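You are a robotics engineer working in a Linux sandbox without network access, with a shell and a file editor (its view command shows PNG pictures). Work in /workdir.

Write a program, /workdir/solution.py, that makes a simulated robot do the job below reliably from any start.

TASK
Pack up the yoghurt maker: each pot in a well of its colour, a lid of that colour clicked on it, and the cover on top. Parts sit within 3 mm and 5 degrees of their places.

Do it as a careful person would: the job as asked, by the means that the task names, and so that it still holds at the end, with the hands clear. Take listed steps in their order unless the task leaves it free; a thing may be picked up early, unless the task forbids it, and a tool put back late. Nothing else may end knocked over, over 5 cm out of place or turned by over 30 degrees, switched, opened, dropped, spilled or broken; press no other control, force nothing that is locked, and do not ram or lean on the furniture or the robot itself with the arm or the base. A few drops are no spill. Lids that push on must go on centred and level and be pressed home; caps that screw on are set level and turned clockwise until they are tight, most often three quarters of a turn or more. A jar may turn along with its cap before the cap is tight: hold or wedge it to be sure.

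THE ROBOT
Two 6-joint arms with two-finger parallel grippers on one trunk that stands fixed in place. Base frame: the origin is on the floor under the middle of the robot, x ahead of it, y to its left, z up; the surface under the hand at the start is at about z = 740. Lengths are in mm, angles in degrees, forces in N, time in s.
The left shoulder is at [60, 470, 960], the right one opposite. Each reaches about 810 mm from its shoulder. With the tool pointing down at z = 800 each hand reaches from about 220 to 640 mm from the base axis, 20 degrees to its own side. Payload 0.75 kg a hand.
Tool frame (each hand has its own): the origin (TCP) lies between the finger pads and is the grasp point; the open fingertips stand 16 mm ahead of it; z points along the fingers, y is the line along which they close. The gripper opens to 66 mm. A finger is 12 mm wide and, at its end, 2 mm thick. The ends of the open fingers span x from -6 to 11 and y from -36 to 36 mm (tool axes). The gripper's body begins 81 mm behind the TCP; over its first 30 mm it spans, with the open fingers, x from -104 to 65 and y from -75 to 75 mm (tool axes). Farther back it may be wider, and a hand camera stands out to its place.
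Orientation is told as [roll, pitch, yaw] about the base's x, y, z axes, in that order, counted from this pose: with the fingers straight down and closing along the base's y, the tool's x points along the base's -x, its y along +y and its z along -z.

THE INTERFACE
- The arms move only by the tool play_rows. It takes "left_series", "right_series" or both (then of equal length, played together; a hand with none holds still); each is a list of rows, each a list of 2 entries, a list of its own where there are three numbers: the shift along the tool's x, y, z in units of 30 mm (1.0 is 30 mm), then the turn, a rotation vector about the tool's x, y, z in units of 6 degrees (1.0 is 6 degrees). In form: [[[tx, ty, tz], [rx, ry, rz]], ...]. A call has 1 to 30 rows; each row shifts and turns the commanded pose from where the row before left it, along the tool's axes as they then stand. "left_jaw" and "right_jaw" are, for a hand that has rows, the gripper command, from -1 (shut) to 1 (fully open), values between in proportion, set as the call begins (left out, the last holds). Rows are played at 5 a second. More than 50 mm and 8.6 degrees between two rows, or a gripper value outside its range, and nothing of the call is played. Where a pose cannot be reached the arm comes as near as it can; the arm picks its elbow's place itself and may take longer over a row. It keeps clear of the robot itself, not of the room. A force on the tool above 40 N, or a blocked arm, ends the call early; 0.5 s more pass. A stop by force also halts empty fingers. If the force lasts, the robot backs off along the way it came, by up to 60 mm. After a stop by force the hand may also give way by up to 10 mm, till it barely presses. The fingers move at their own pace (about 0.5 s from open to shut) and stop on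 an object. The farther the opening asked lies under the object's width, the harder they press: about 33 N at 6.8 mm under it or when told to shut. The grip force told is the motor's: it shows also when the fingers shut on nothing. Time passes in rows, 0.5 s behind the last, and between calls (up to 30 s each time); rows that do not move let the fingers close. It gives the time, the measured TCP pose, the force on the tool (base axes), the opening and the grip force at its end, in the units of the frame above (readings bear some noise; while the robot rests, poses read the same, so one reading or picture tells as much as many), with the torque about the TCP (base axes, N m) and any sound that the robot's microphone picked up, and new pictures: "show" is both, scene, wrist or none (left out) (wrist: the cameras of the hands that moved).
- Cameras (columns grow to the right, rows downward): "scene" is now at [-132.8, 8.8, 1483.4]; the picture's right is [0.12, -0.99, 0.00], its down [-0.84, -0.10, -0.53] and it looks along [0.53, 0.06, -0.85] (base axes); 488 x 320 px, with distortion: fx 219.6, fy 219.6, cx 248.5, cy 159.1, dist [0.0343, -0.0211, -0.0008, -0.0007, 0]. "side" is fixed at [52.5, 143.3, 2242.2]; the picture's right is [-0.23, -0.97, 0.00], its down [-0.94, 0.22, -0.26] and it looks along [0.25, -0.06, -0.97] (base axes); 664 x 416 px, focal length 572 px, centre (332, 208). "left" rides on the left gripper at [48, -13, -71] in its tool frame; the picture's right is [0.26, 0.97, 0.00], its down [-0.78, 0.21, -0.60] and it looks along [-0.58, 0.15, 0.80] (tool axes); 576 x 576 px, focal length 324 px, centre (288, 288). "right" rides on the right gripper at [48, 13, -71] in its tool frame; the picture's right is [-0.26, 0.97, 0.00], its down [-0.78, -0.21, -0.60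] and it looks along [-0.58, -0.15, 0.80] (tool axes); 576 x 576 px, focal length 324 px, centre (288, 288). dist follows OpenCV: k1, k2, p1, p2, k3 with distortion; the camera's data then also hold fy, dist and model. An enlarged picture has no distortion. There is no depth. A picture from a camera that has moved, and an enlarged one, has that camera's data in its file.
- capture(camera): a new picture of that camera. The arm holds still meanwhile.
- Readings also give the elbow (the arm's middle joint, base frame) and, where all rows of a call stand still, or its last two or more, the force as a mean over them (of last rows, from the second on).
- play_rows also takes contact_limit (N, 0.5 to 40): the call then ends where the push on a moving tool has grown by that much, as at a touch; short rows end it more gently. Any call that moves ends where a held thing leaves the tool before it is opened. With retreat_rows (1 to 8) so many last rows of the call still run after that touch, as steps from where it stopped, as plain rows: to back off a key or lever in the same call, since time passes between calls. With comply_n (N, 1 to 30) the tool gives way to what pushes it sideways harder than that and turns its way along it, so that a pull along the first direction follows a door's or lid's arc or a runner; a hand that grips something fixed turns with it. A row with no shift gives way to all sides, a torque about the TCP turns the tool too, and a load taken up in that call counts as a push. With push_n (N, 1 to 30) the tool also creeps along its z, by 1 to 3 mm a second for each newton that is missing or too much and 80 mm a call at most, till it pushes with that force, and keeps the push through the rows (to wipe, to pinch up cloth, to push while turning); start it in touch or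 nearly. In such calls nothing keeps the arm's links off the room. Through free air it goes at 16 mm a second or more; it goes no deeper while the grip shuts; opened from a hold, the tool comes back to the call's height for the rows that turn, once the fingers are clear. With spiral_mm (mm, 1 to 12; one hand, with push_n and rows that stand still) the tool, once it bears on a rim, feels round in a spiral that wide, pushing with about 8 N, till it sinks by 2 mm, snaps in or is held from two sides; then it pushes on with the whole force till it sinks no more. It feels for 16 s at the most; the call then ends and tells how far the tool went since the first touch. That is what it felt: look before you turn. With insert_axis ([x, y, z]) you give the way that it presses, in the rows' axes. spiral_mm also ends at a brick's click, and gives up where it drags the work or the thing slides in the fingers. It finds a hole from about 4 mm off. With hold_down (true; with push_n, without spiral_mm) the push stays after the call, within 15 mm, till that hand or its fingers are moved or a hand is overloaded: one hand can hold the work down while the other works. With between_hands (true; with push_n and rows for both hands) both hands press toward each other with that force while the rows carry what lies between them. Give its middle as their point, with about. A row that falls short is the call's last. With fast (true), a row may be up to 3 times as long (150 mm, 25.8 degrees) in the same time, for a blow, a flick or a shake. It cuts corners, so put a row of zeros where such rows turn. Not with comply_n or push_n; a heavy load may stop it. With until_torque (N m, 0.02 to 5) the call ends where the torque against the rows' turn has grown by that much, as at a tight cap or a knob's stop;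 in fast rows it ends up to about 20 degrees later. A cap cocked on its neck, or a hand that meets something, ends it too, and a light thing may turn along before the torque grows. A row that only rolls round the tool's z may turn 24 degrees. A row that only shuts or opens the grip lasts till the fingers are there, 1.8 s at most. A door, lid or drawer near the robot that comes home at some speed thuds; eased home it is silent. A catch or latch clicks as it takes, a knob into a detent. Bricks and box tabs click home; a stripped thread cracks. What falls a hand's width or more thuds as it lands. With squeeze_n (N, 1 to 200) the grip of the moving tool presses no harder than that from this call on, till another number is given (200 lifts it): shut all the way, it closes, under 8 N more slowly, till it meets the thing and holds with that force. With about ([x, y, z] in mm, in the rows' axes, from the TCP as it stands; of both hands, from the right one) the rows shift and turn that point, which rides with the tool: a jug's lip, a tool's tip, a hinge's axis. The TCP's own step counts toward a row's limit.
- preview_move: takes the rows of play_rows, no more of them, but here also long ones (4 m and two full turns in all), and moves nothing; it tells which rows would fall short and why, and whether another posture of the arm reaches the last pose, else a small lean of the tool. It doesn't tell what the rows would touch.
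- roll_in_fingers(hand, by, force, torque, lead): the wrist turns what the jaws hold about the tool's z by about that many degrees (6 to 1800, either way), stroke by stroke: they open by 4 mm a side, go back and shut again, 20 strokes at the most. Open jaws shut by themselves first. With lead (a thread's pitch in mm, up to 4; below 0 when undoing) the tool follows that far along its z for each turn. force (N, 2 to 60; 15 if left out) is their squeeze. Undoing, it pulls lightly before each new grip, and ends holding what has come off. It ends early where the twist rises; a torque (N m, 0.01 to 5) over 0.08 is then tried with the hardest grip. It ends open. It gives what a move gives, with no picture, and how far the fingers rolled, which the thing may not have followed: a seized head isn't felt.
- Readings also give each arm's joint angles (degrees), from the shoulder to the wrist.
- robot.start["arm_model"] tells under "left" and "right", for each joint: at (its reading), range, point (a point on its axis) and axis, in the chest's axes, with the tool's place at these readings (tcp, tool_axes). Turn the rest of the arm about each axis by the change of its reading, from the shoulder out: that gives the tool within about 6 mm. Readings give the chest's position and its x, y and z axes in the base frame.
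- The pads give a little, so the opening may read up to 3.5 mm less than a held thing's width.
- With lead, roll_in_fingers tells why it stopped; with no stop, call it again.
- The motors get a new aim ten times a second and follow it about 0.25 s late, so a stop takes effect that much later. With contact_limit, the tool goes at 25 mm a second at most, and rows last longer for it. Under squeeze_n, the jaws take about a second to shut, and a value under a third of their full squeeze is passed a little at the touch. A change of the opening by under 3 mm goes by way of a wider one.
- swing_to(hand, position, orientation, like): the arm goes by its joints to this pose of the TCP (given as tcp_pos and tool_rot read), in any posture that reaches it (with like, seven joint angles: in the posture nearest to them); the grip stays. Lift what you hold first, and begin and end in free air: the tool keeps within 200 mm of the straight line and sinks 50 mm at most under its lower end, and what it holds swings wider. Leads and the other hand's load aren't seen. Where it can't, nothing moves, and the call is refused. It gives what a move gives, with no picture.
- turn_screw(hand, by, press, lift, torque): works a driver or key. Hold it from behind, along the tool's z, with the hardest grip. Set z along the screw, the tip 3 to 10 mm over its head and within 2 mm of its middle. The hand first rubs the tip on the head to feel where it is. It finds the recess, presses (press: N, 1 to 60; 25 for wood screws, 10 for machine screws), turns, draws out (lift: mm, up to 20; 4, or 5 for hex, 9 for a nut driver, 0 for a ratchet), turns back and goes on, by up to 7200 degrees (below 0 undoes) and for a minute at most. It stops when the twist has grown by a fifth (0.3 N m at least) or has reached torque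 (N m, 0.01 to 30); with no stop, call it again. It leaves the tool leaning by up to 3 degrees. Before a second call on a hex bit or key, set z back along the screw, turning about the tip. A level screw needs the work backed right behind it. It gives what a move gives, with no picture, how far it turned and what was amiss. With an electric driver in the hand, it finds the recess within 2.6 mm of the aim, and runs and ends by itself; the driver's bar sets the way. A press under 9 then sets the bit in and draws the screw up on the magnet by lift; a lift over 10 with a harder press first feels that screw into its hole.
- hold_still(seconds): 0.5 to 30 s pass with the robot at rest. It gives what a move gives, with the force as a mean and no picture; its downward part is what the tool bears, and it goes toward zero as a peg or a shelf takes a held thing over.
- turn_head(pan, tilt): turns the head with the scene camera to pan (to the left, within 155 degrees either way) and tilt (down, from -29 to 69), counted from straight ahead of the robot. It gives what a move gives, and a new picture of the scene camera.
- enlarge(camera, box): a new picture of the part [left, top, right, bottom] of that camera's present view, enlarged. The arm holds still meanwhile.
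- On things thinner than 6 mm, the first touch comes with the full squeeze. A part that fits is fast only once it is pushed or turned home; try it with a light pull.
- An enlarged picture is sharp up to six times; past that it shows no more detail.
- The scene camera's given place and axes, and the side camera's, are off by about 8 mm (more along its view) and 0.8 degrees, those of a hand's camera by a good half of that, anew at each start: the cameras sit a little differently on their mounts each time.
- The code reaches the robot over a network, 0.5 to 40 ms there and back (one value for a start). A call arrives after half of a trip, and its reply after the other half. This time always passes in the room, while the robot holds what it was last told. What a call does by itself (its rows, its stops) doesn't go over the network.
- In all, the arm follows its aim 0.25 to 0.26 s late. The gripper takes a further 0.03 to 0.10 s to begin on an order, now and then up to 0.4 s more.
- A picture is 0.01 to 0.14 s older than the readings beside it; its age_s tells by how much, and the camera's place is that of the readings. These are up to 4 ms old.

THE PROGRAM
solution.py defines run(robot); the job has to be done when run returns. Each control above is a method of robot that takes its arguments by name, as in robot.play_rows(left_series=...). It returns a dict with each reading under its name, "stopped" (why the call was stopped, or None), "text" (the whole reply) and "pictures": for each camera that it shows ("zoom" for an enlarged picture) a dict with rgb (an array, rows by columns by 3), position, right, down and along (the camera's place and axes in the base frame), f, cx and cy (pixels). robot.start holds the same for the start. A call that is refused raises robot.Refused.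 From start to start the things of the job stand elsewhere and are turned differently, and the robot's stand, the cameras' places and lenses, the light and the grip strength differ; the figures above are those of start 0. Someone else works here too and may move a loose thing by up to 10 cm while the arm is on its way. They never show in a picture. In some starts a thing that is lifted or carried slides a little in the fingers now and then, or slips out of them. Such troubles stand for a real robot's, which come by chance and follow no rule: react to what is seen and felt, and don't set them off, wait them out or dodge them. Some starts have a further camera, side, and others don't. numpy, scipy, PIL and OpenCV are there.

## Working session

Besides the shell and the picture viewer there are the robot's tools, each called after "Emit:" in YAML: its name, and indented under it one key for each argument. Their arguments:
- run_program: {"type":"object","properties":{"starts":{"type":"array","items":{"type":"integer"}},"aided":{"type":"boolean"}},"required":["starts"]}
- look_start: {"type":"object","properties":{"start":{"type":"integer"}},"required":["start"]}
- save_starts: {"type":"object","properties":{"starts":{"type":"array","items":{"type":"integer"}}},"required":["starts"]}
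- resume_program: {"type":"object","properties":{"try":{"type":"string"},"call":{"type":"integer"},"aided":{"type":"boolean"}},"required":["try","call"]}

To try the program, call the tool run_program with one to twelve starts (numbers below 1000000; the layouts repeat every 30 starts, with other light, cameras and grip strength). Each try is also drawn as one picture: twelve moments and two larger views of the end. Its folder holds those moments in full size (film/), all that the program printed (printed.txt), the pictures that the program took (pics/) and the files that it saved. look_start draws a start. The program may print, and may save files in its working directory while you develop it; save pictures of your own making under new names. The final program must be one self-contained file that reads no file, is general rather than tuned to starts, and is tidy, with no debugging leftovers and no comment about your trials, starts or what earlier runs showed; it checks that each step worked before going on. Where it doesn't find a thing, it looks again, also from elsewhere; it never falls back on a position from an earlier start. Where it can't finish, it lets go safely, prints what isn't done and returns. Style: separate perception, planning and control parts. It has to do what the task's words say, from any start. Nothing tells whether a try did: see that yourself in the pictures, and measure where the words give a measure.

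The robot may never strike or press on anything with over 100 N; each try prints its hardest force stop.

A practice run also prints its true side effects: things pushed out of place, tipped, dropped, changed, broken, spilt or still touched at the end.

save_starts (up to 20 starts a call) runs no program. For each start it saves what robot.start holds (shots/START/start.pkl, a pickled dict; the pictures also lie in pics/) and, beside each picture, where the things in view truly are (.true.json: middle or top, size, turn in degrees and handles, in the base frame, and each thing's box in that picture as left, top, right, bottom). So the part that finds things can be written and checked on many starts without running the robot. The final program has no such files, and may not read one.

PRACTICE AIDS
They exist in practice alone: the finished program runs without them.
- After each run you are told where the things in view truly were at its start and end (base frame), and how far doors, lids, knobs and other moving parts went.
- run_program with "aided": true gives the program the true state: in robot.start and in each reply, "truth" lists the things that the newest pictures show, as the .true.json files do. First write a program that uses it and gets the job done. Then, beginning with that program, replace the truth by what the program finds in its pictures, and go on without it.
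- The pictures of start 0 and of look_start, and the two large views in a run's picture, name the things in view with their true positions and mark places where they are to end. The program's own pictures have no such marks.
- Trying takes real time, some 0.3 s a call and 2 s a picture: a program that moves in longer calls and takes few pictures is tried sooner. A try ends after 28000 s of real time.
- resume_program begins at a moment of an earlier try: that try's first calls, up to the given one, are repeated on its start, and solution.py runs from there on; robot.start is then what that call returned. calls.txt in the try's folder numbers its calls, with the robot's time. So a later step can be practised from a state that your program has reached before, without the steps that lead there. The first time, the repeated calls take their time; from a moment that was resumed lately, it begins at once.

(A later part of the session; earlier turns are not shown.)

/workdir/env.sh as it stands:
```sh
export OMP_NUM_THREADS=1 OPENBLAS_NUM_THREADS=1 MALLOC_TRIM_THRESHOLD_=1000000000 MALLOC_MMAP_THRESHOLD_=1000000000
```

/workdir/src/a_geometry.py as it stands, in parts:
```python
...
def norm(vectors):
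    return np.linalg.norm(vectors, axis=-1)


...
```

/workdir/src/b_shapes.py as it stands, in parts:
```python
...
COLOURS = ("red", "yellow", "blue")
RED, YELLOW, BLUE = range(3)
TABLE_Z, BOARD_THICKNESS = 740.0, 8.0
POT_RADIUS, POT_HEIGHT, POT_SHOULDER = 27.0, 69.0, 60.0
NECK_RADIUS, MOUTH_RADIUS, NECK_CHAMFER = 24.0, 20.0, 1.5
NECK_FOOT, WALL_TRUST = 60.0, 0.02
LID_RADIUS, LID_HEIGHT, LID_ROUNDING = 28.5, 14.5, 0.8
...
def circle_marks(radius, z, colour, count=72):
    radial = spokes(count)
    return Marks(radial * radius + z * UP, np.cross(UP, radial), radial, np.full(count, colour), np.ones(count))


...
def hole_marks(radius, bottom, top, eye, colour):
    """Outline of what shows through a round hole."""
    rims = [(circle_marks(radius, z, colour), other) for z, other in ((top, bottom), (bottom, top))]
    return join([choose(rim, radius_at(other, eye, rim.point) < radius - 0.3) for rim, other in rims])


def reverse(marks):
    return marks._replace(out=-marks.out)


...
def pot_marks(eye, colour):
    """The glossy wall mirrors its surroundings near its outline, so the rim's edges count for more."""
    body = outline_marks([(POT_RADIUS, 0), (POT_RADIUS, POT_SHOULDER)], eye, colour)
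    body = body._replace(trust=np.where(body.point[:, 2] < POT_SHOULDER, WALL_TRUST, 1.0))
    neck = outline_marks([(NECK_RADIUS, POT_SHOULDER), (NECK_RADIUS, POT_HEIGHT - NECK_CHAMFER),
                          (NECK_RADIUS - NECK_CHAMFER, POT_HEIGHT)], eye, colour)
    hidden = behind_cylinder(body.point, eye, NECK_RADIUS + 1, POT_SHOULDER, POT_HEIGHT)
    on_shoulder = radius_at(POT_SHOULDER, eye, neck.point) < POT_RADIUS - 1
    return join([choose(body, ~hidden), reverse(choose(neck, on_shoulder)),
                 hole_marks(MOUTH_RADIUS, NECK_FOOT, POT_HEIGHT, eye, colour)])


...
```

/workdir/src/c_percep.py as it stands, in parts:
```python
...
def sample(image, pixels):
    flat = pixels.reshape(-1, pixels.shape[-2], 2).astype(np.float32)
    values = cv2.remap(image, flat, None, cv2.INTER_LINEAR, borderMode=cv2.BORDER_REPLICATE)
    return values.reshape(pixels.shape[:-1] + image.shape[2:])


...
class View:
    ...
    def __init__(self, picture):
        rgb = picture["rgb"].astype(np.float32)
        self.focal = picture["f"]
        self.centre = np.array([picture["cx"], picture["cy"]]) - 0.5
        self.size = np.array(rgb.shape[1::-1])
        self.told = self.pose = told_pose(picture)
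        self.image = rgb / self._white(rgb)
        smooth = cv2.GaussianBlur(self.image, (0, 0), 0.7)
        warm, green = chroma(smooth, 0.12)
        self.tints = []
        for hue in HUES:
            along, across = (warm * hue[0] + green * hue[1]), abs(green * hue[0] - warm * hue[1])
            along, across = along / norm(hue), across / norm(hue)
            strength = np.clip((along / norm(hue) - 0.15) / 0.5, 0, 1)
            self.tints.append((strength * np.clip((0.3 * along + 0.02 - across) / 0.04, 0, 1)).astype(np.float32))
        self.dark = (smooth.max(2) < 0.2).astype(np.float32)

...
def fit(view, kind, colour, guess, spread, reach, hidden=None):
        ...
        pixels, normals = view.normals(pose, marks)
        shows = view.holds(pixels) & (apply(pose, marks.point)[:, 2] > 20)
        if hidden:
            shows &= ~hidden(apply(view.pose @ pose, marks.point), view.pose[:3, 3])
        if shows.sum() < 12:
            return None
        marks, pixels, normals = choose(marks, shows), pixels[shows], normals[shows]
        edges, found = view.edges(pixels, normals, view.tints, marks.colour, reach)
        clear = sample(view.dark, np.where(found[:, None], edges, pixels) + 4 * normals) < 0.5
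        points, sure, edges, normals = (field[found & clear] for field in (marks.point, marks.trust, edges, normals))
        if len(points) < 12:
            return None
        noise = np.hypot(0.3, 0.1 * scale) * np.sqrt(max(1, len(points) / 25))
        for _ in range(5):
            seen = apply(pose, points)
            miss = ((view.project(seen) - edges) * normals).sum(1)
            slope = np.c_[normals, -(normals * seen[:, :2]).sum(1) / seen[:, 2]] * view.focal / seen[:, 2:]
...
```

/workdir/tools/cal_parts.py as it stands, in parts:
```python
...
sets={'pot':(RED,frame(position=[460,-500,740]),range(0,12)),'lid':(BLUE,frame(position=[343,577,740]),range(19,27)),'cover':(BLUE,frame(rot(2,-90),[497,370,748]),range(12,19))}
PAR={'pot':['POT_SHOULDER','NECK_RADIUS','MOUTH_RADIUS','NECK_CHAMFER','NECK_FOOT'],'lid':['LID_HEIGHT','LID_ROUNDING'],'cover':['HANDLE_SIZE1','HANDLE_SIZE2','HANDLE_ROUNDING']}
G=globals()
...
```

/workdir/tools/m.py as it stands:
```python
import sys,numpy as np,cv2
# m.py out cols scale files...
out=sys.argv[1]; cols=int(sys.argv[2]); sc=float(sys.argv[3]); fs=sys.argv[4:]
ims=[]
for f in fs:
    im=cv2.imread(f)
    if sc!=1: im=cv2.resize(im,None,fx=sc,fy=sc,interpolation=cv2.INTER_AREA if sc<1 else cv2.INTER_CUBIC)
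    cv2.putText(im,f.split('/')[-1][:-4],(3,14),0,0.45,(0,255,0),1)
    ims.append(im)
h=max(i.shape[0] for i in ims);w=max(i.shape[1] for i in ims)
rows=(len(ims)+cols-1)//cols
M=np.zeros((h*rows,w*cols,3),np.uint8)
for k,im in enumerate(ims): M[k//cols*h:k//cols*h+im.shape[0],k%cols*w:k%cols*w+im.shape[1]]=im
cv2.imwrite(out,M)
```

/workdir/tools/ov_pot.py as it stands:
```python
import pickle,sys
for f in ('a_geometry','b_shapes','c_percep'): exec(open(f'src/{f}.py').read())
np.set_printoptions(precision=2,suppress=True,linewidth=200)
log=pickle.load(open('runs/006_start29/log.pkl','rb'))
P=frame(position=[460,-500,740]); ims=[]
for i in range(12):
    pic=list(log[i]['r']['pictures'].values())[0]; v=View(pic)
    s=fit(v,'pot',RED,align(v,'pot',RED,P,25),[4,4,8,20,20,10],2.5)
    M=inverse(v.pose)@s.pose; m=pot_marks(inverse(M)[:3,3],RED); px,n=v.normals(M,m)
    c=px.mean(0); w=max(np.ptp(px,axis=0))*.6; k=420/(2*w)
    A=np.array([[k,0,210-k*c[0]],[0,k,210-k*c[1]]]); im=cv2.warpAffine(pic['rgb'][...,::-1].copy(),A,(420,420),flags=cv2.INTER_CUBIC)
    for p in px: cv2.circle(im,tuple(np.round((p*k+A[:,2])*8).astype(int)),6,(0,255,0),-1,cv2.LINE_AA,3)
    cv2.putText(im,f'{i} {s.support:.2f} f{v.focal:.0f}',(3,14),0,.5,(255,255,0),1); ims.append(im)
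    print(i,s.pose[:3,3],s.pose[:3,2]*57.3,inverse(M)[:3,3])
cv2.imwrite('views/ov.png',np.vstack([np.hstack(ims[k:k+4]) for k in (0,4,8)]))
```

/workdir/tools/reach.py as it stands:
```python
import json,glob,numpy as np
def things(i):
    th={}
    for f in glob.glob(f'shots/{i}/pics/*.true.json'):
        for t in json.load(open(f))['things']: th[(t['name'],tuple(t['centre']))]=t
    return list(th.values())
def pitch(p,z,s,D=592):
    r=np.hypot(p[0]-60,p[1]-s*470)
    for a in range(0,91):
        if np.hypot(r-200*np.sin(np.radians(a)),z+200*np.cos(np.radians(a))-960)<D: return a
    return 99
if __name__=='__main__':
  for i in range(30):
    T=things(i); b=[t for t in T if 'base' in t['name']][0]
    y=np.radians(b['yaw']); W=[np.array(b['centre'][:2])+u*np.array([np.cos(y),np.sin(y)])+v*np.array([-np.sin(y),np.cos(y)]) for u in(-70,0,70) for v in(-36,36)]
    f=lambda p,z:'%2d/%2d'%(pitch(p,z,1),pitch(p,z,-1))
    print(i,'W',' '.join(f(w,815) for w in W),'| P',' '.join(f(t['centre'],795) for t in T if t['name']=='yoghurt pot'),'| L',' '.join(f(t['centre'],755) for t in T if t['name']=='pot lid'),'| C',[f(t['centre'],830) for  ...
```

View /workdir/views/ov.png

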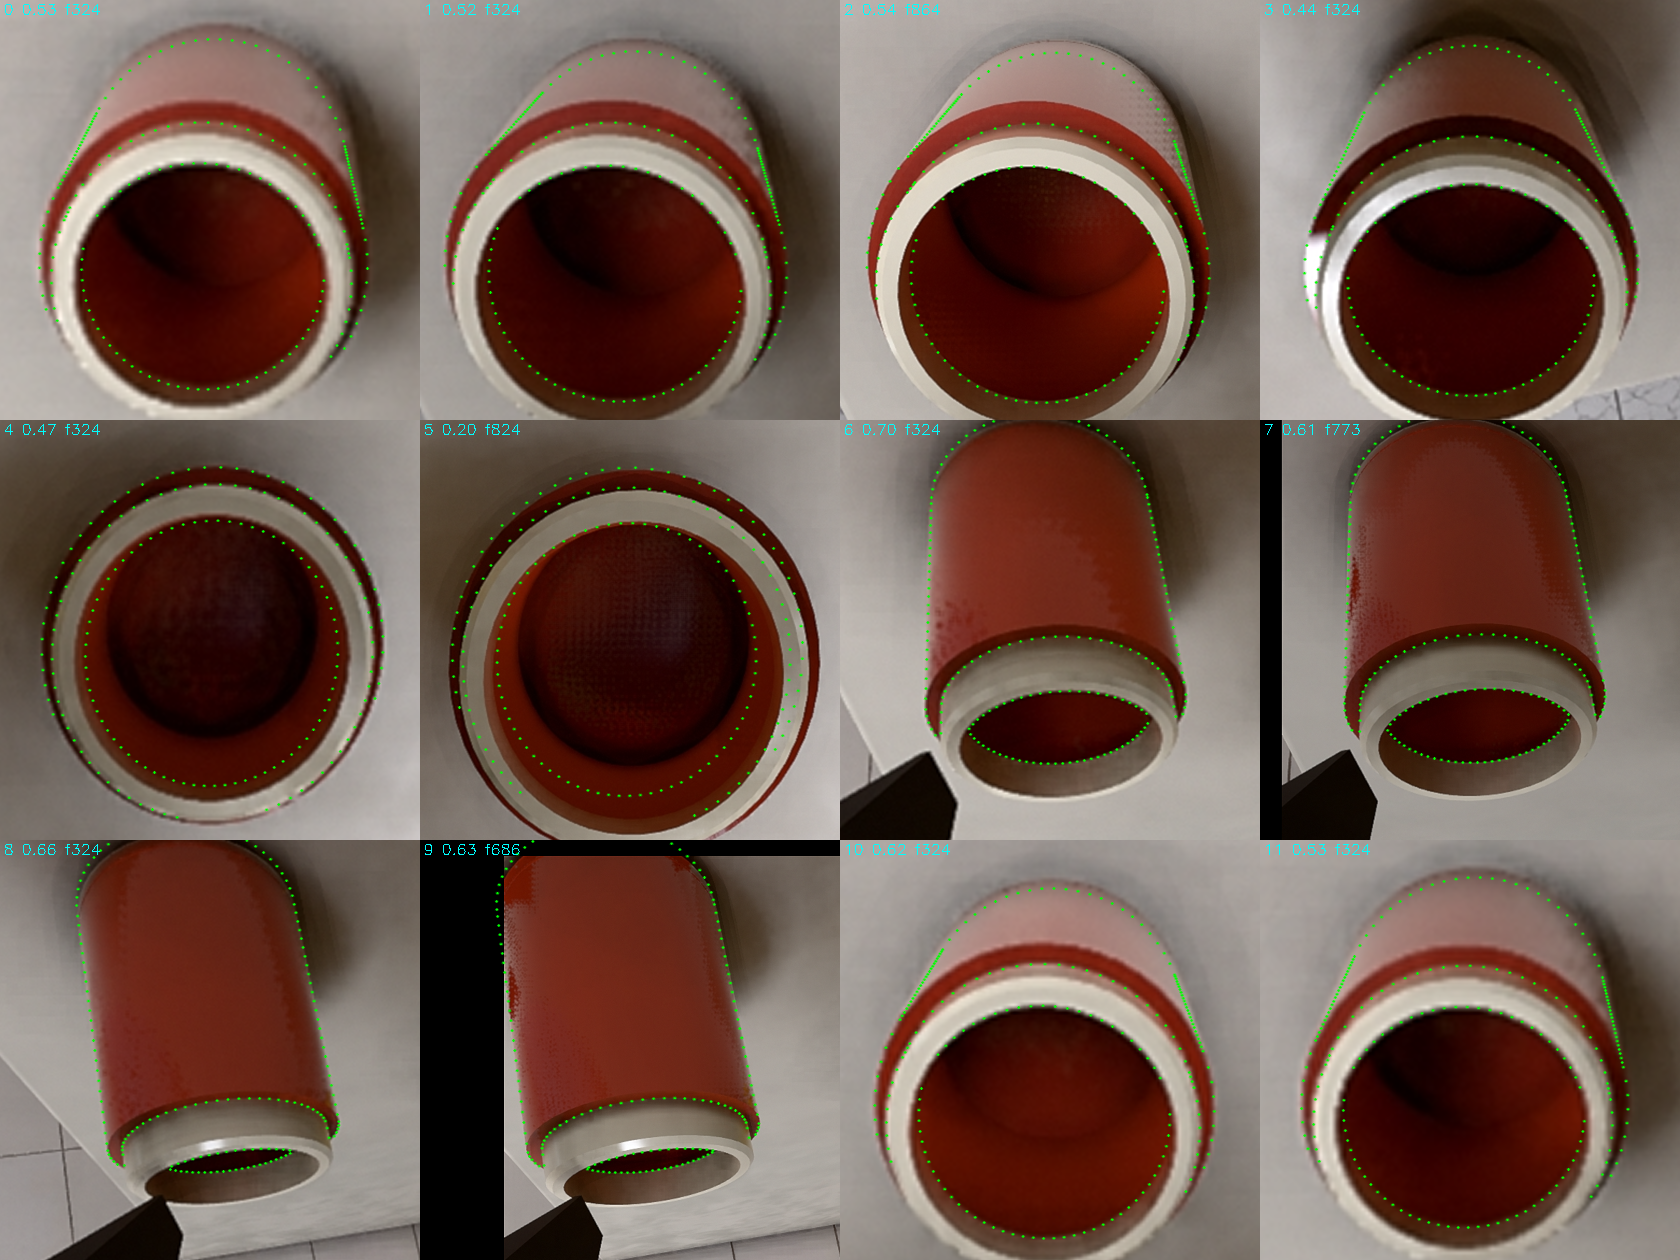

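```bash
cd /workdir; . ./env.sh; python - <<'E'
import re
s=open('src/b_shapes.py').read()
s=s.replace('RED, YELLOW, BLUE = range(3)','RED, YELLOW, BLUE, WHITE = range(4)')
s=s.replace("hole_marks(MOUTH_RADIUS, NECK_FOOT, POT_HEIGHT, eye, colour)])","reverse(circle_marks(MOUTH_RADIUS, POT_HEIGHT, WHITE, 96))])")
s=s.replace("NECK_FOOT, WALL_TRUST = 60.0, 0.02","WALL_TRUST = 0.02").replace("24.0, 20.0, 1.5","24.1, 20.5, 1.4")
open('src/b_shapes.py','w').write(s)
s=open('src/c_percep.py').read()
s=s.replace("        self.dark = ","        pale = smooth.min(2)\n        self.tints.append(np.minimum(1.5 * pale / (cv2.dilate(pale, np.ones((17, 17))) + 0.1), 1.5))\n        self.dark = ")
s=s.replace("clear = sample(view.dark, np.where(found[:, None], edges, pixels) + 4 * normals) < 0.5","beyond = np.where(found[:, None], edges, pixels) + np.where(marks.colour == WHITE, -2, 4)[:, None] * normals\n        clear = sample(view.dark, beyond) < 0.5")
open('src/c_percep.py','w').write(s)
E
sed -i "s/,'NECK_FOOT'\]/]/" tools/cal_parts.py; sed -i 's/\[:2\]:$/[:1]:/' tools/cal_parts.py; python tools/cal_parts.py; python tools/ov_pot.py >/dev/null
```

```text
pot {'POT_SHOULDER': 60.05, 'NECK_RADIUS': 24.2, 'MOUTH_RADIUS': 20.5, 'NECK_CHAMFER': 1.2} 0.16219164999939653
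   [ 467.48 -482.08  743.49] [-1.25 -4.23 57.13] 0.70 163 [ 0.88  0.85 99.35  1.12  1.03  0.63]
   [ 464.67 -488.71  745.09] [-1.34 -4.13 57.14] 0.72 162 [ 0.55  0.53 99.76  0.65  0.64  0.27]
   [ 465.18 -489.03  745.37] [-1.87 -3.82 57.14] 0.70 158 [ 0.36  0.36 99.99  0.46  0.43  0.19]
   [ 467.03 -495.08  745.46] [-2.07 -3.34 57.17] 0.72 152 [ 0.42  0.42 99.86  0.48  0.53  0.2 ]
   [ 465.48 -503.08  748.03] [-2.42 -2.41 57.2 ] 0.99 175 [  0.56   0.54 100.     0.6    0.62   0.18]
   [ 464.97 -503.36  748.35] [-1.96 -2.14 57.23] 1.00 177 [ 0.38  0.38 99.99  0.43  0.42  0.13]
   [ 460.27 -509.99  748.64] [-1.13 -1.57 57.27] 0.76 169 [  0.24   0.24 100.     0.34   0.45   0.18]
   [ 460.58 -510.01  748.7 ] [-1.41 -1.54 57.26] 0.71 149 [ 0.16  0.16 99.99  0.25  0.29  0.12]
   [ 451.83 -518.81  743.36] [ 0.48 -0.6  57.29] 0.75 160 [ 0.17  0.17 99.96  0.39  0.25  0.1 ]
   [ 451.87 -518.79  743.44] [ 0.22 -0.56 57.3 ] 0.76 133 [ 0.12  0.12 99.99  0.15  0.34  0.08]
   [ 462.87 -487.75  745.82] [-0.89 -3.67 57.18] 0.76 173 [ 0.65  0.66 99.61  0.81  0.77  0.36]
   [ 467.68 -482.22  744.02] [-1.43 -4.56 57.1 ] 0.70 163 [ 0.86  0.81 99.59  1.07  1.01  0.62]
```

View /workdir/views/ov.png

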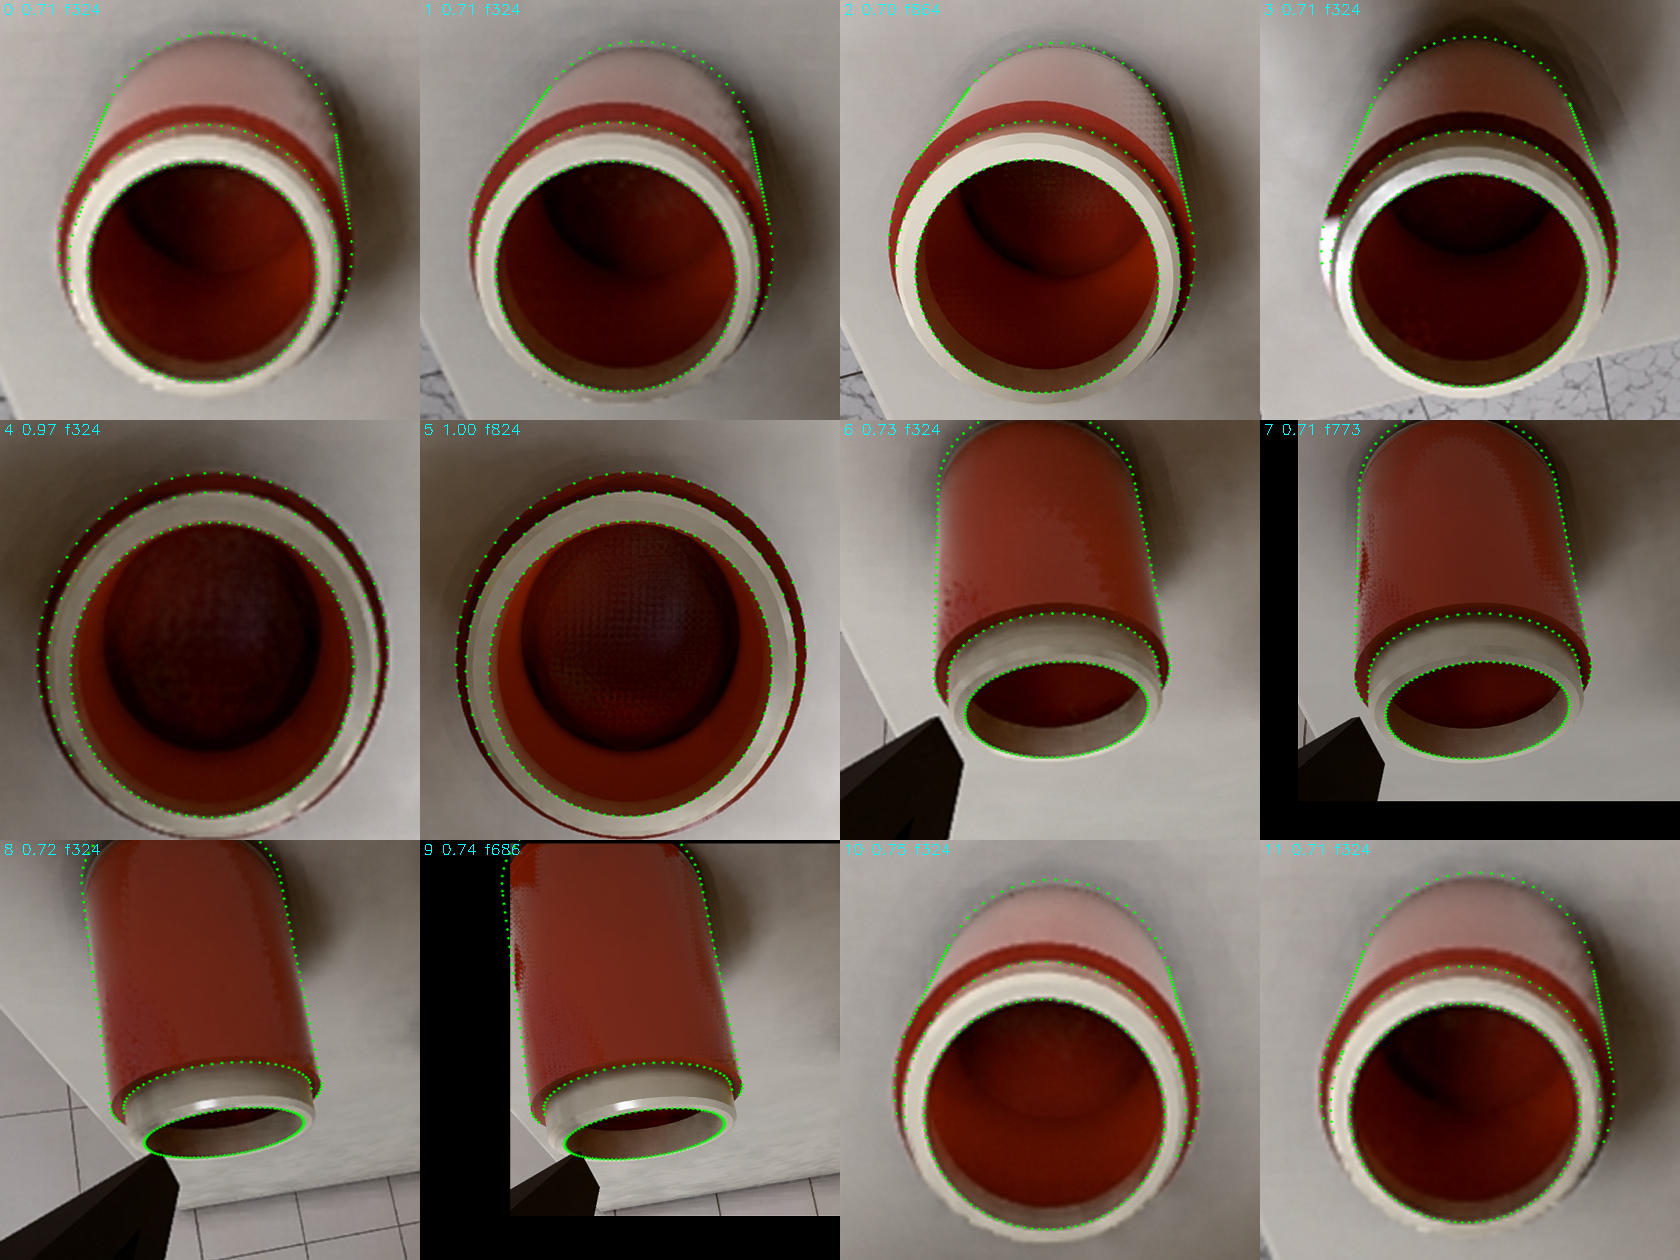

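```bash
cd /workdir; . ./env.sh; sed -i 's/24.1, 20.5, 1.4/24.2, 20.5, 1.2/' src/b_shapes.py; python - <<'E'
import sys; sys.path.insert(0,'tools')
from reach import *
np.set_printoptions(precision=0,suppress=True,linewidth=200)
print([t for t in things(0) if 'leaflet' in t['name'] or 'cover' in t['name'] or 'board' in t['name']])
for i in range(30):
    T=things(i); g=lambda n:[t for t in T if n in t['name']]
    L=g('leaflet')[0]; b=g('maker base')[0]; c=g('cover')[0]; S=g('yoghurt pot')+g('pot lid'); P=np.array([t['centre'][:2] for t in S])
    D=np.linalg.norm(P[:,None]-P,axis=2)+np.eye(len(P))*999
    def bd(t):
        y=np.radians(t['yaw']); Q=(P-t['centre'][:2])@np.array([[np.cos(y),-np.sin(y)],[np.sin(y),np.cos(y)]]); return np.linalg.norm(np.maximum(abs(Q)-np.array(t['size'][:2])/2,0),axis=1).min()-28
    print(i,len(S),'L',L['centre'],L['size'],L['yaw'],L.get('tilt'),'B',b['centre'],b['yaw'],'min',int(D.min()-56),int(bd(b)),int(bd(c)),'C',c['centre'])
E
```

```text
[{'name': 'clear cover', 'centre': [504.0, 418.0, 790.0], 'size': [234.0, 176.0, 84.0], 'yaw': -89.0, 'tilt': 0, 'foot_top_z': [748.0, 832.0], 'box': [382, 259, 576, 420]}, {'name': 'parts board', 'centre': [449.0, -160.0, 744.0], 'size': [280.0, 290.0, 8.0], 'yaw': -90.0, 'tilt': 0, 'foot_top_z': [740.0, 748.0], 'box': [0, 0, 177, 308]}, {'name': 'parts board', 'centre': [456.0, 417.0, 744.0], 'size': [280.0, 290.0, 8.0], 'yaw': -89.0, 'tilt': 0, 'foot_top_z': [740.0, 748.0], 'box': [366, 164, 576, 388]}]Traceback (most recent call last):
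  File "<stdin>", line 7, in <module>
IndexError: list index out of range
```

```bash
cd /workdir; . ./env.sh; python tools/m.py views/sc.png 3 1 shots/{1,2,3,5,8,11,14,17,20,23,26,29}/pics/*scene.png
```

```text
(no output)
```

View /workdir/views/sc.png

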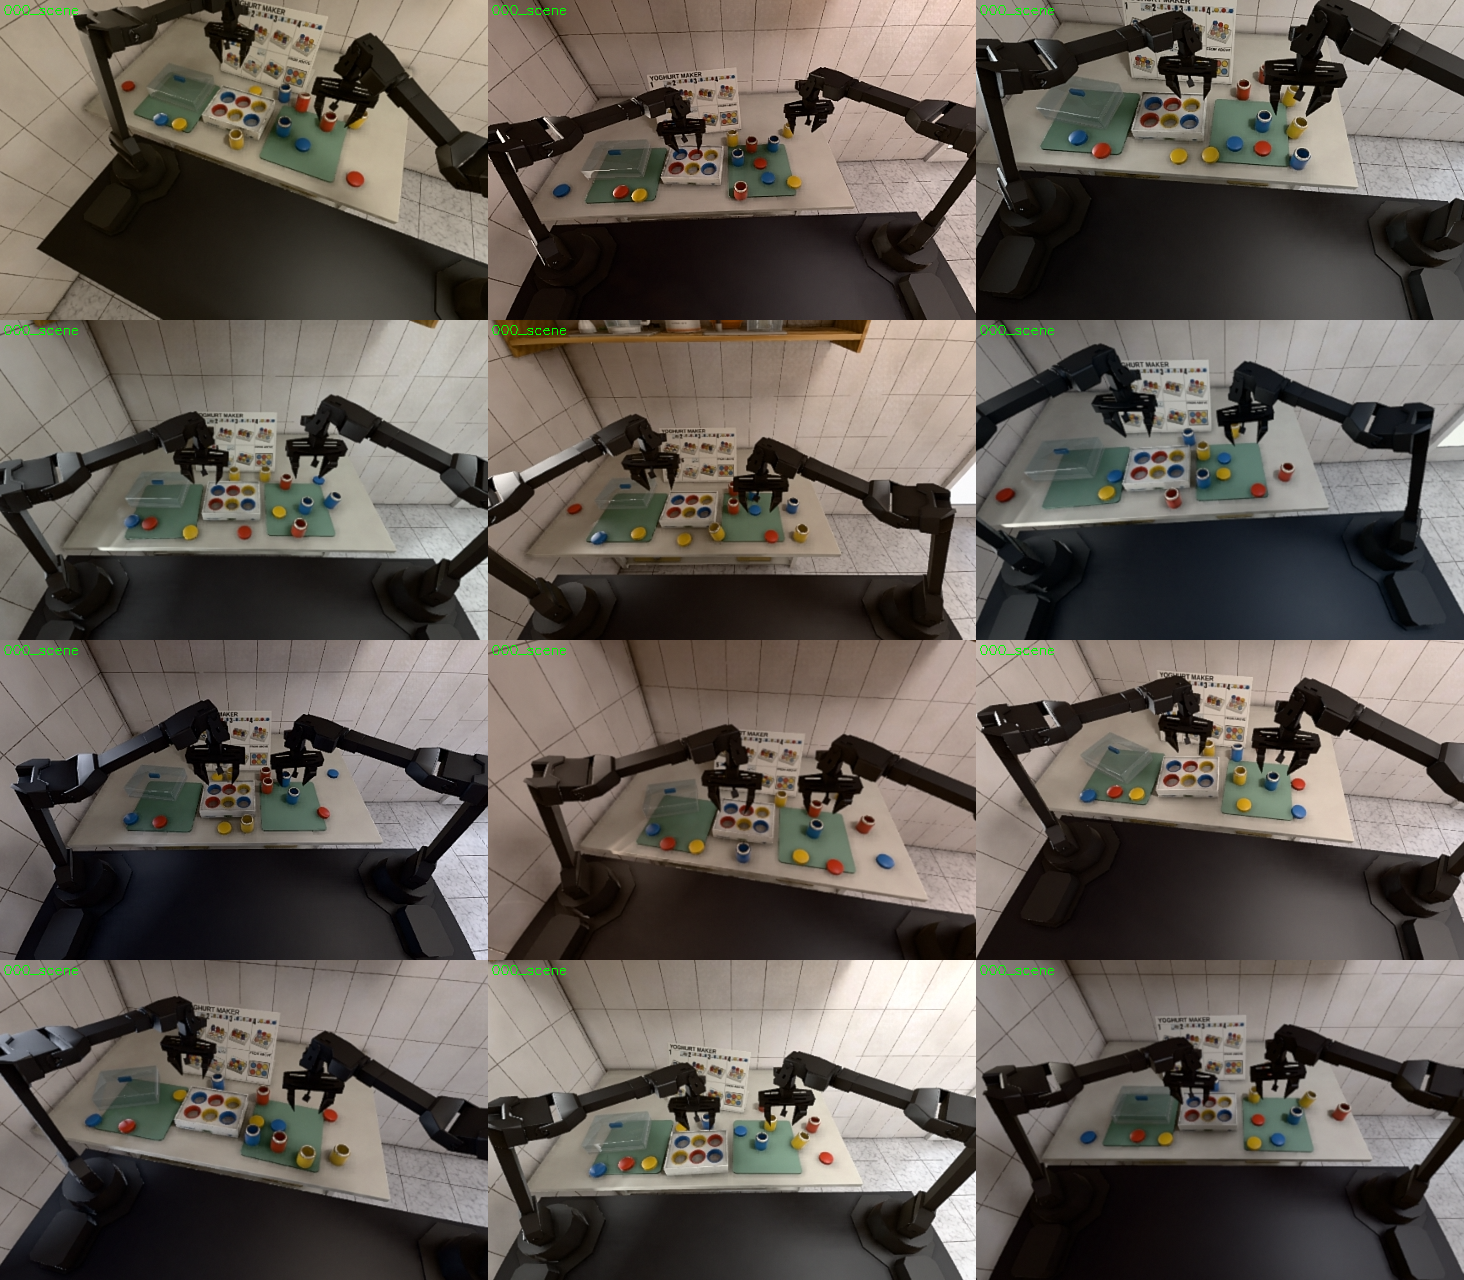

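```bash
cd /workdir; . ./env.sh; python - <<'E'
import sys; sys.path.insert(0,'tools')
from reach import *
for i in range(30):
    T=things(i); g=lambda n:[t for t in T if n in t['name']]
    L=(g('leaflet')+[None])[0]; b=g('maker base')[0]; c=g('cover')[0]; S=g('yoghurt pot')+g('pot lid'); P=np.array([t['centre'][:2] for t in S])
    D=np.linalg.norm(P[:,None]-P,axis=2)+np.eye(len(P))*999
    def bd(t):
        y=np.radians(t['yaw']); Q=(P-t['centre'][:2])@np.array([[np.cos(y),-np.sin(y)],[np.sin(y),np.cos(y)]]); return np.linalg.norm(np.maximum(abs(Q)-np.array(t['size'][:2])/2,0),axis=1).min()-28
    I=lambda v:[int(x) for x in v]
    print(i,len(S),'L',L and (I(L['centre']),I(L['size']),int(L['yaw'])),'B',I(b['centre'][:2]),int(b['yaw']),'min',int(D.min()-56),int(bd(b)),int(bd(c)),'C',I(c['centre']),int(c['yaw']),'far',I(P[P[:,0].argmax()]))
E
```

```text
0 12 L None B [509, 129] 177 min 30 45 43 C [504, 418, 790] -89 far [722, -205]
1 12 L ([786, 323, 873], [420, 193, 265], -92) B [469, 330] -90 min 30 18 58 C [497, 620, 790] -90 far [633, 189]
2 12 L None B [467, 179] -94 min 26 42 44 C [504, 519, 790] 91 far [661, -279]
3 12 L ([779, 230, 873], [420, 193, 265], -90) B [473, 229] -88 min 40 40 28 C [504, 565, 790] 83 far [724, -116]
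4 12 L None B [483, 38] 179 min 20 26 26 C [524, 380, 790] 82 far [739, -218]
5 12 L None B [469, 80] -90 min 22 33 48 C [523, 421, 789] 88 far [633, -75]
6 12 L None B [469, 188] -92 min 33 33 39 C [534, 548, 790] 69 far [667, -180]
7 12 L None B [469, 80] -90 min 36 24 44 C [525, 447, 789] -14 far [721, -306]
8 12 L None B [519, 230] -90 min 34 20 98 C [620, 573, 788] -89 far [643, 27]
9 12 L None B [442, 194] -178 min 45 37 33 C [496, 503, 790] 94 far [715, -123]
10 12 L None B [471, 386] -89 min 22 30 61 C [558, 714, 790] -173 far [688, 70]
11 12 L None B [457, 228] -89 min 24 26 55 C [516, 606, 789] 91 far [658, -93]
12 12 L None B [508, 57] 173 min 31 35 45 C [534, 286, 789] 174 far [660, -340]
13 12 L None B [471, 79] -90 min 32 37 28 C [497, 370, 790] -90 far [648, -271]
14 12 L None B [469, 80] -90 min 25 26 92 C [566, 437, 788] 82 far [653, -469]
15 12 L None B [581, 225] -93 min 28 43 84 C [607, 582, 789] -94 far [695, -98]
16 12 L None B [495, 253] -176 min 42 29 41 C [526, 513, 790] 72 far [625, 59]
17 12 L None B [469, 80] -90 min 49 34 44 C [540, 440, 788] -71 far [700, -361]
18 12 L None B [519, 230] -90 min 25 25 79 C [579, 613, 789] 19 far [668, 265]
19 12 L None B [470, 77] -91 min 30 28 51 C [516, 356, 790] -72 far [726, -262]
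20 12 L None B [456, 232] -84 min 34 39 23 C [513, 567, 790] -112 far [718, -151]
21 12 L None B [519, 130] -90 min 31 33 29 C [550, 412, 790] -91 far [762, -260]
22 12 L None B [469, 180] -90 min 32 26 91 C [555, 549, 788] 6 far [698, -166]
23 12 L None B [469, 280] -90 min 27 17 24 C [511, 662, 790] 112 far [625, 306]
24 12 L None B [517, 180] -96 min 33 61 30 C [572, 515, 790] 8 far [702, -248]
25 12 L None B [412, 81] 90 min 23 27 64 C [550, 366, 790] -86 far [700, -233]
26 12 L None B [392, 133] 92 min 36 32 41 C [495, 492, 790] -84 far [674, -174]
27 12 L None B [351, 161] 3 min 39 49 37 C [447, 420, 790] -90 far [673, -188]
28 12 L ([731, 163, 873], [420, 193, 265], -87) B [419, 130] -90 min 27 28 36 C [472, 413, 790] -93 far [591, -396]
29 12 L None B [469, 80] -90 min 45 40 37 C [497, 370, 790] -90 far [747, -207]
```

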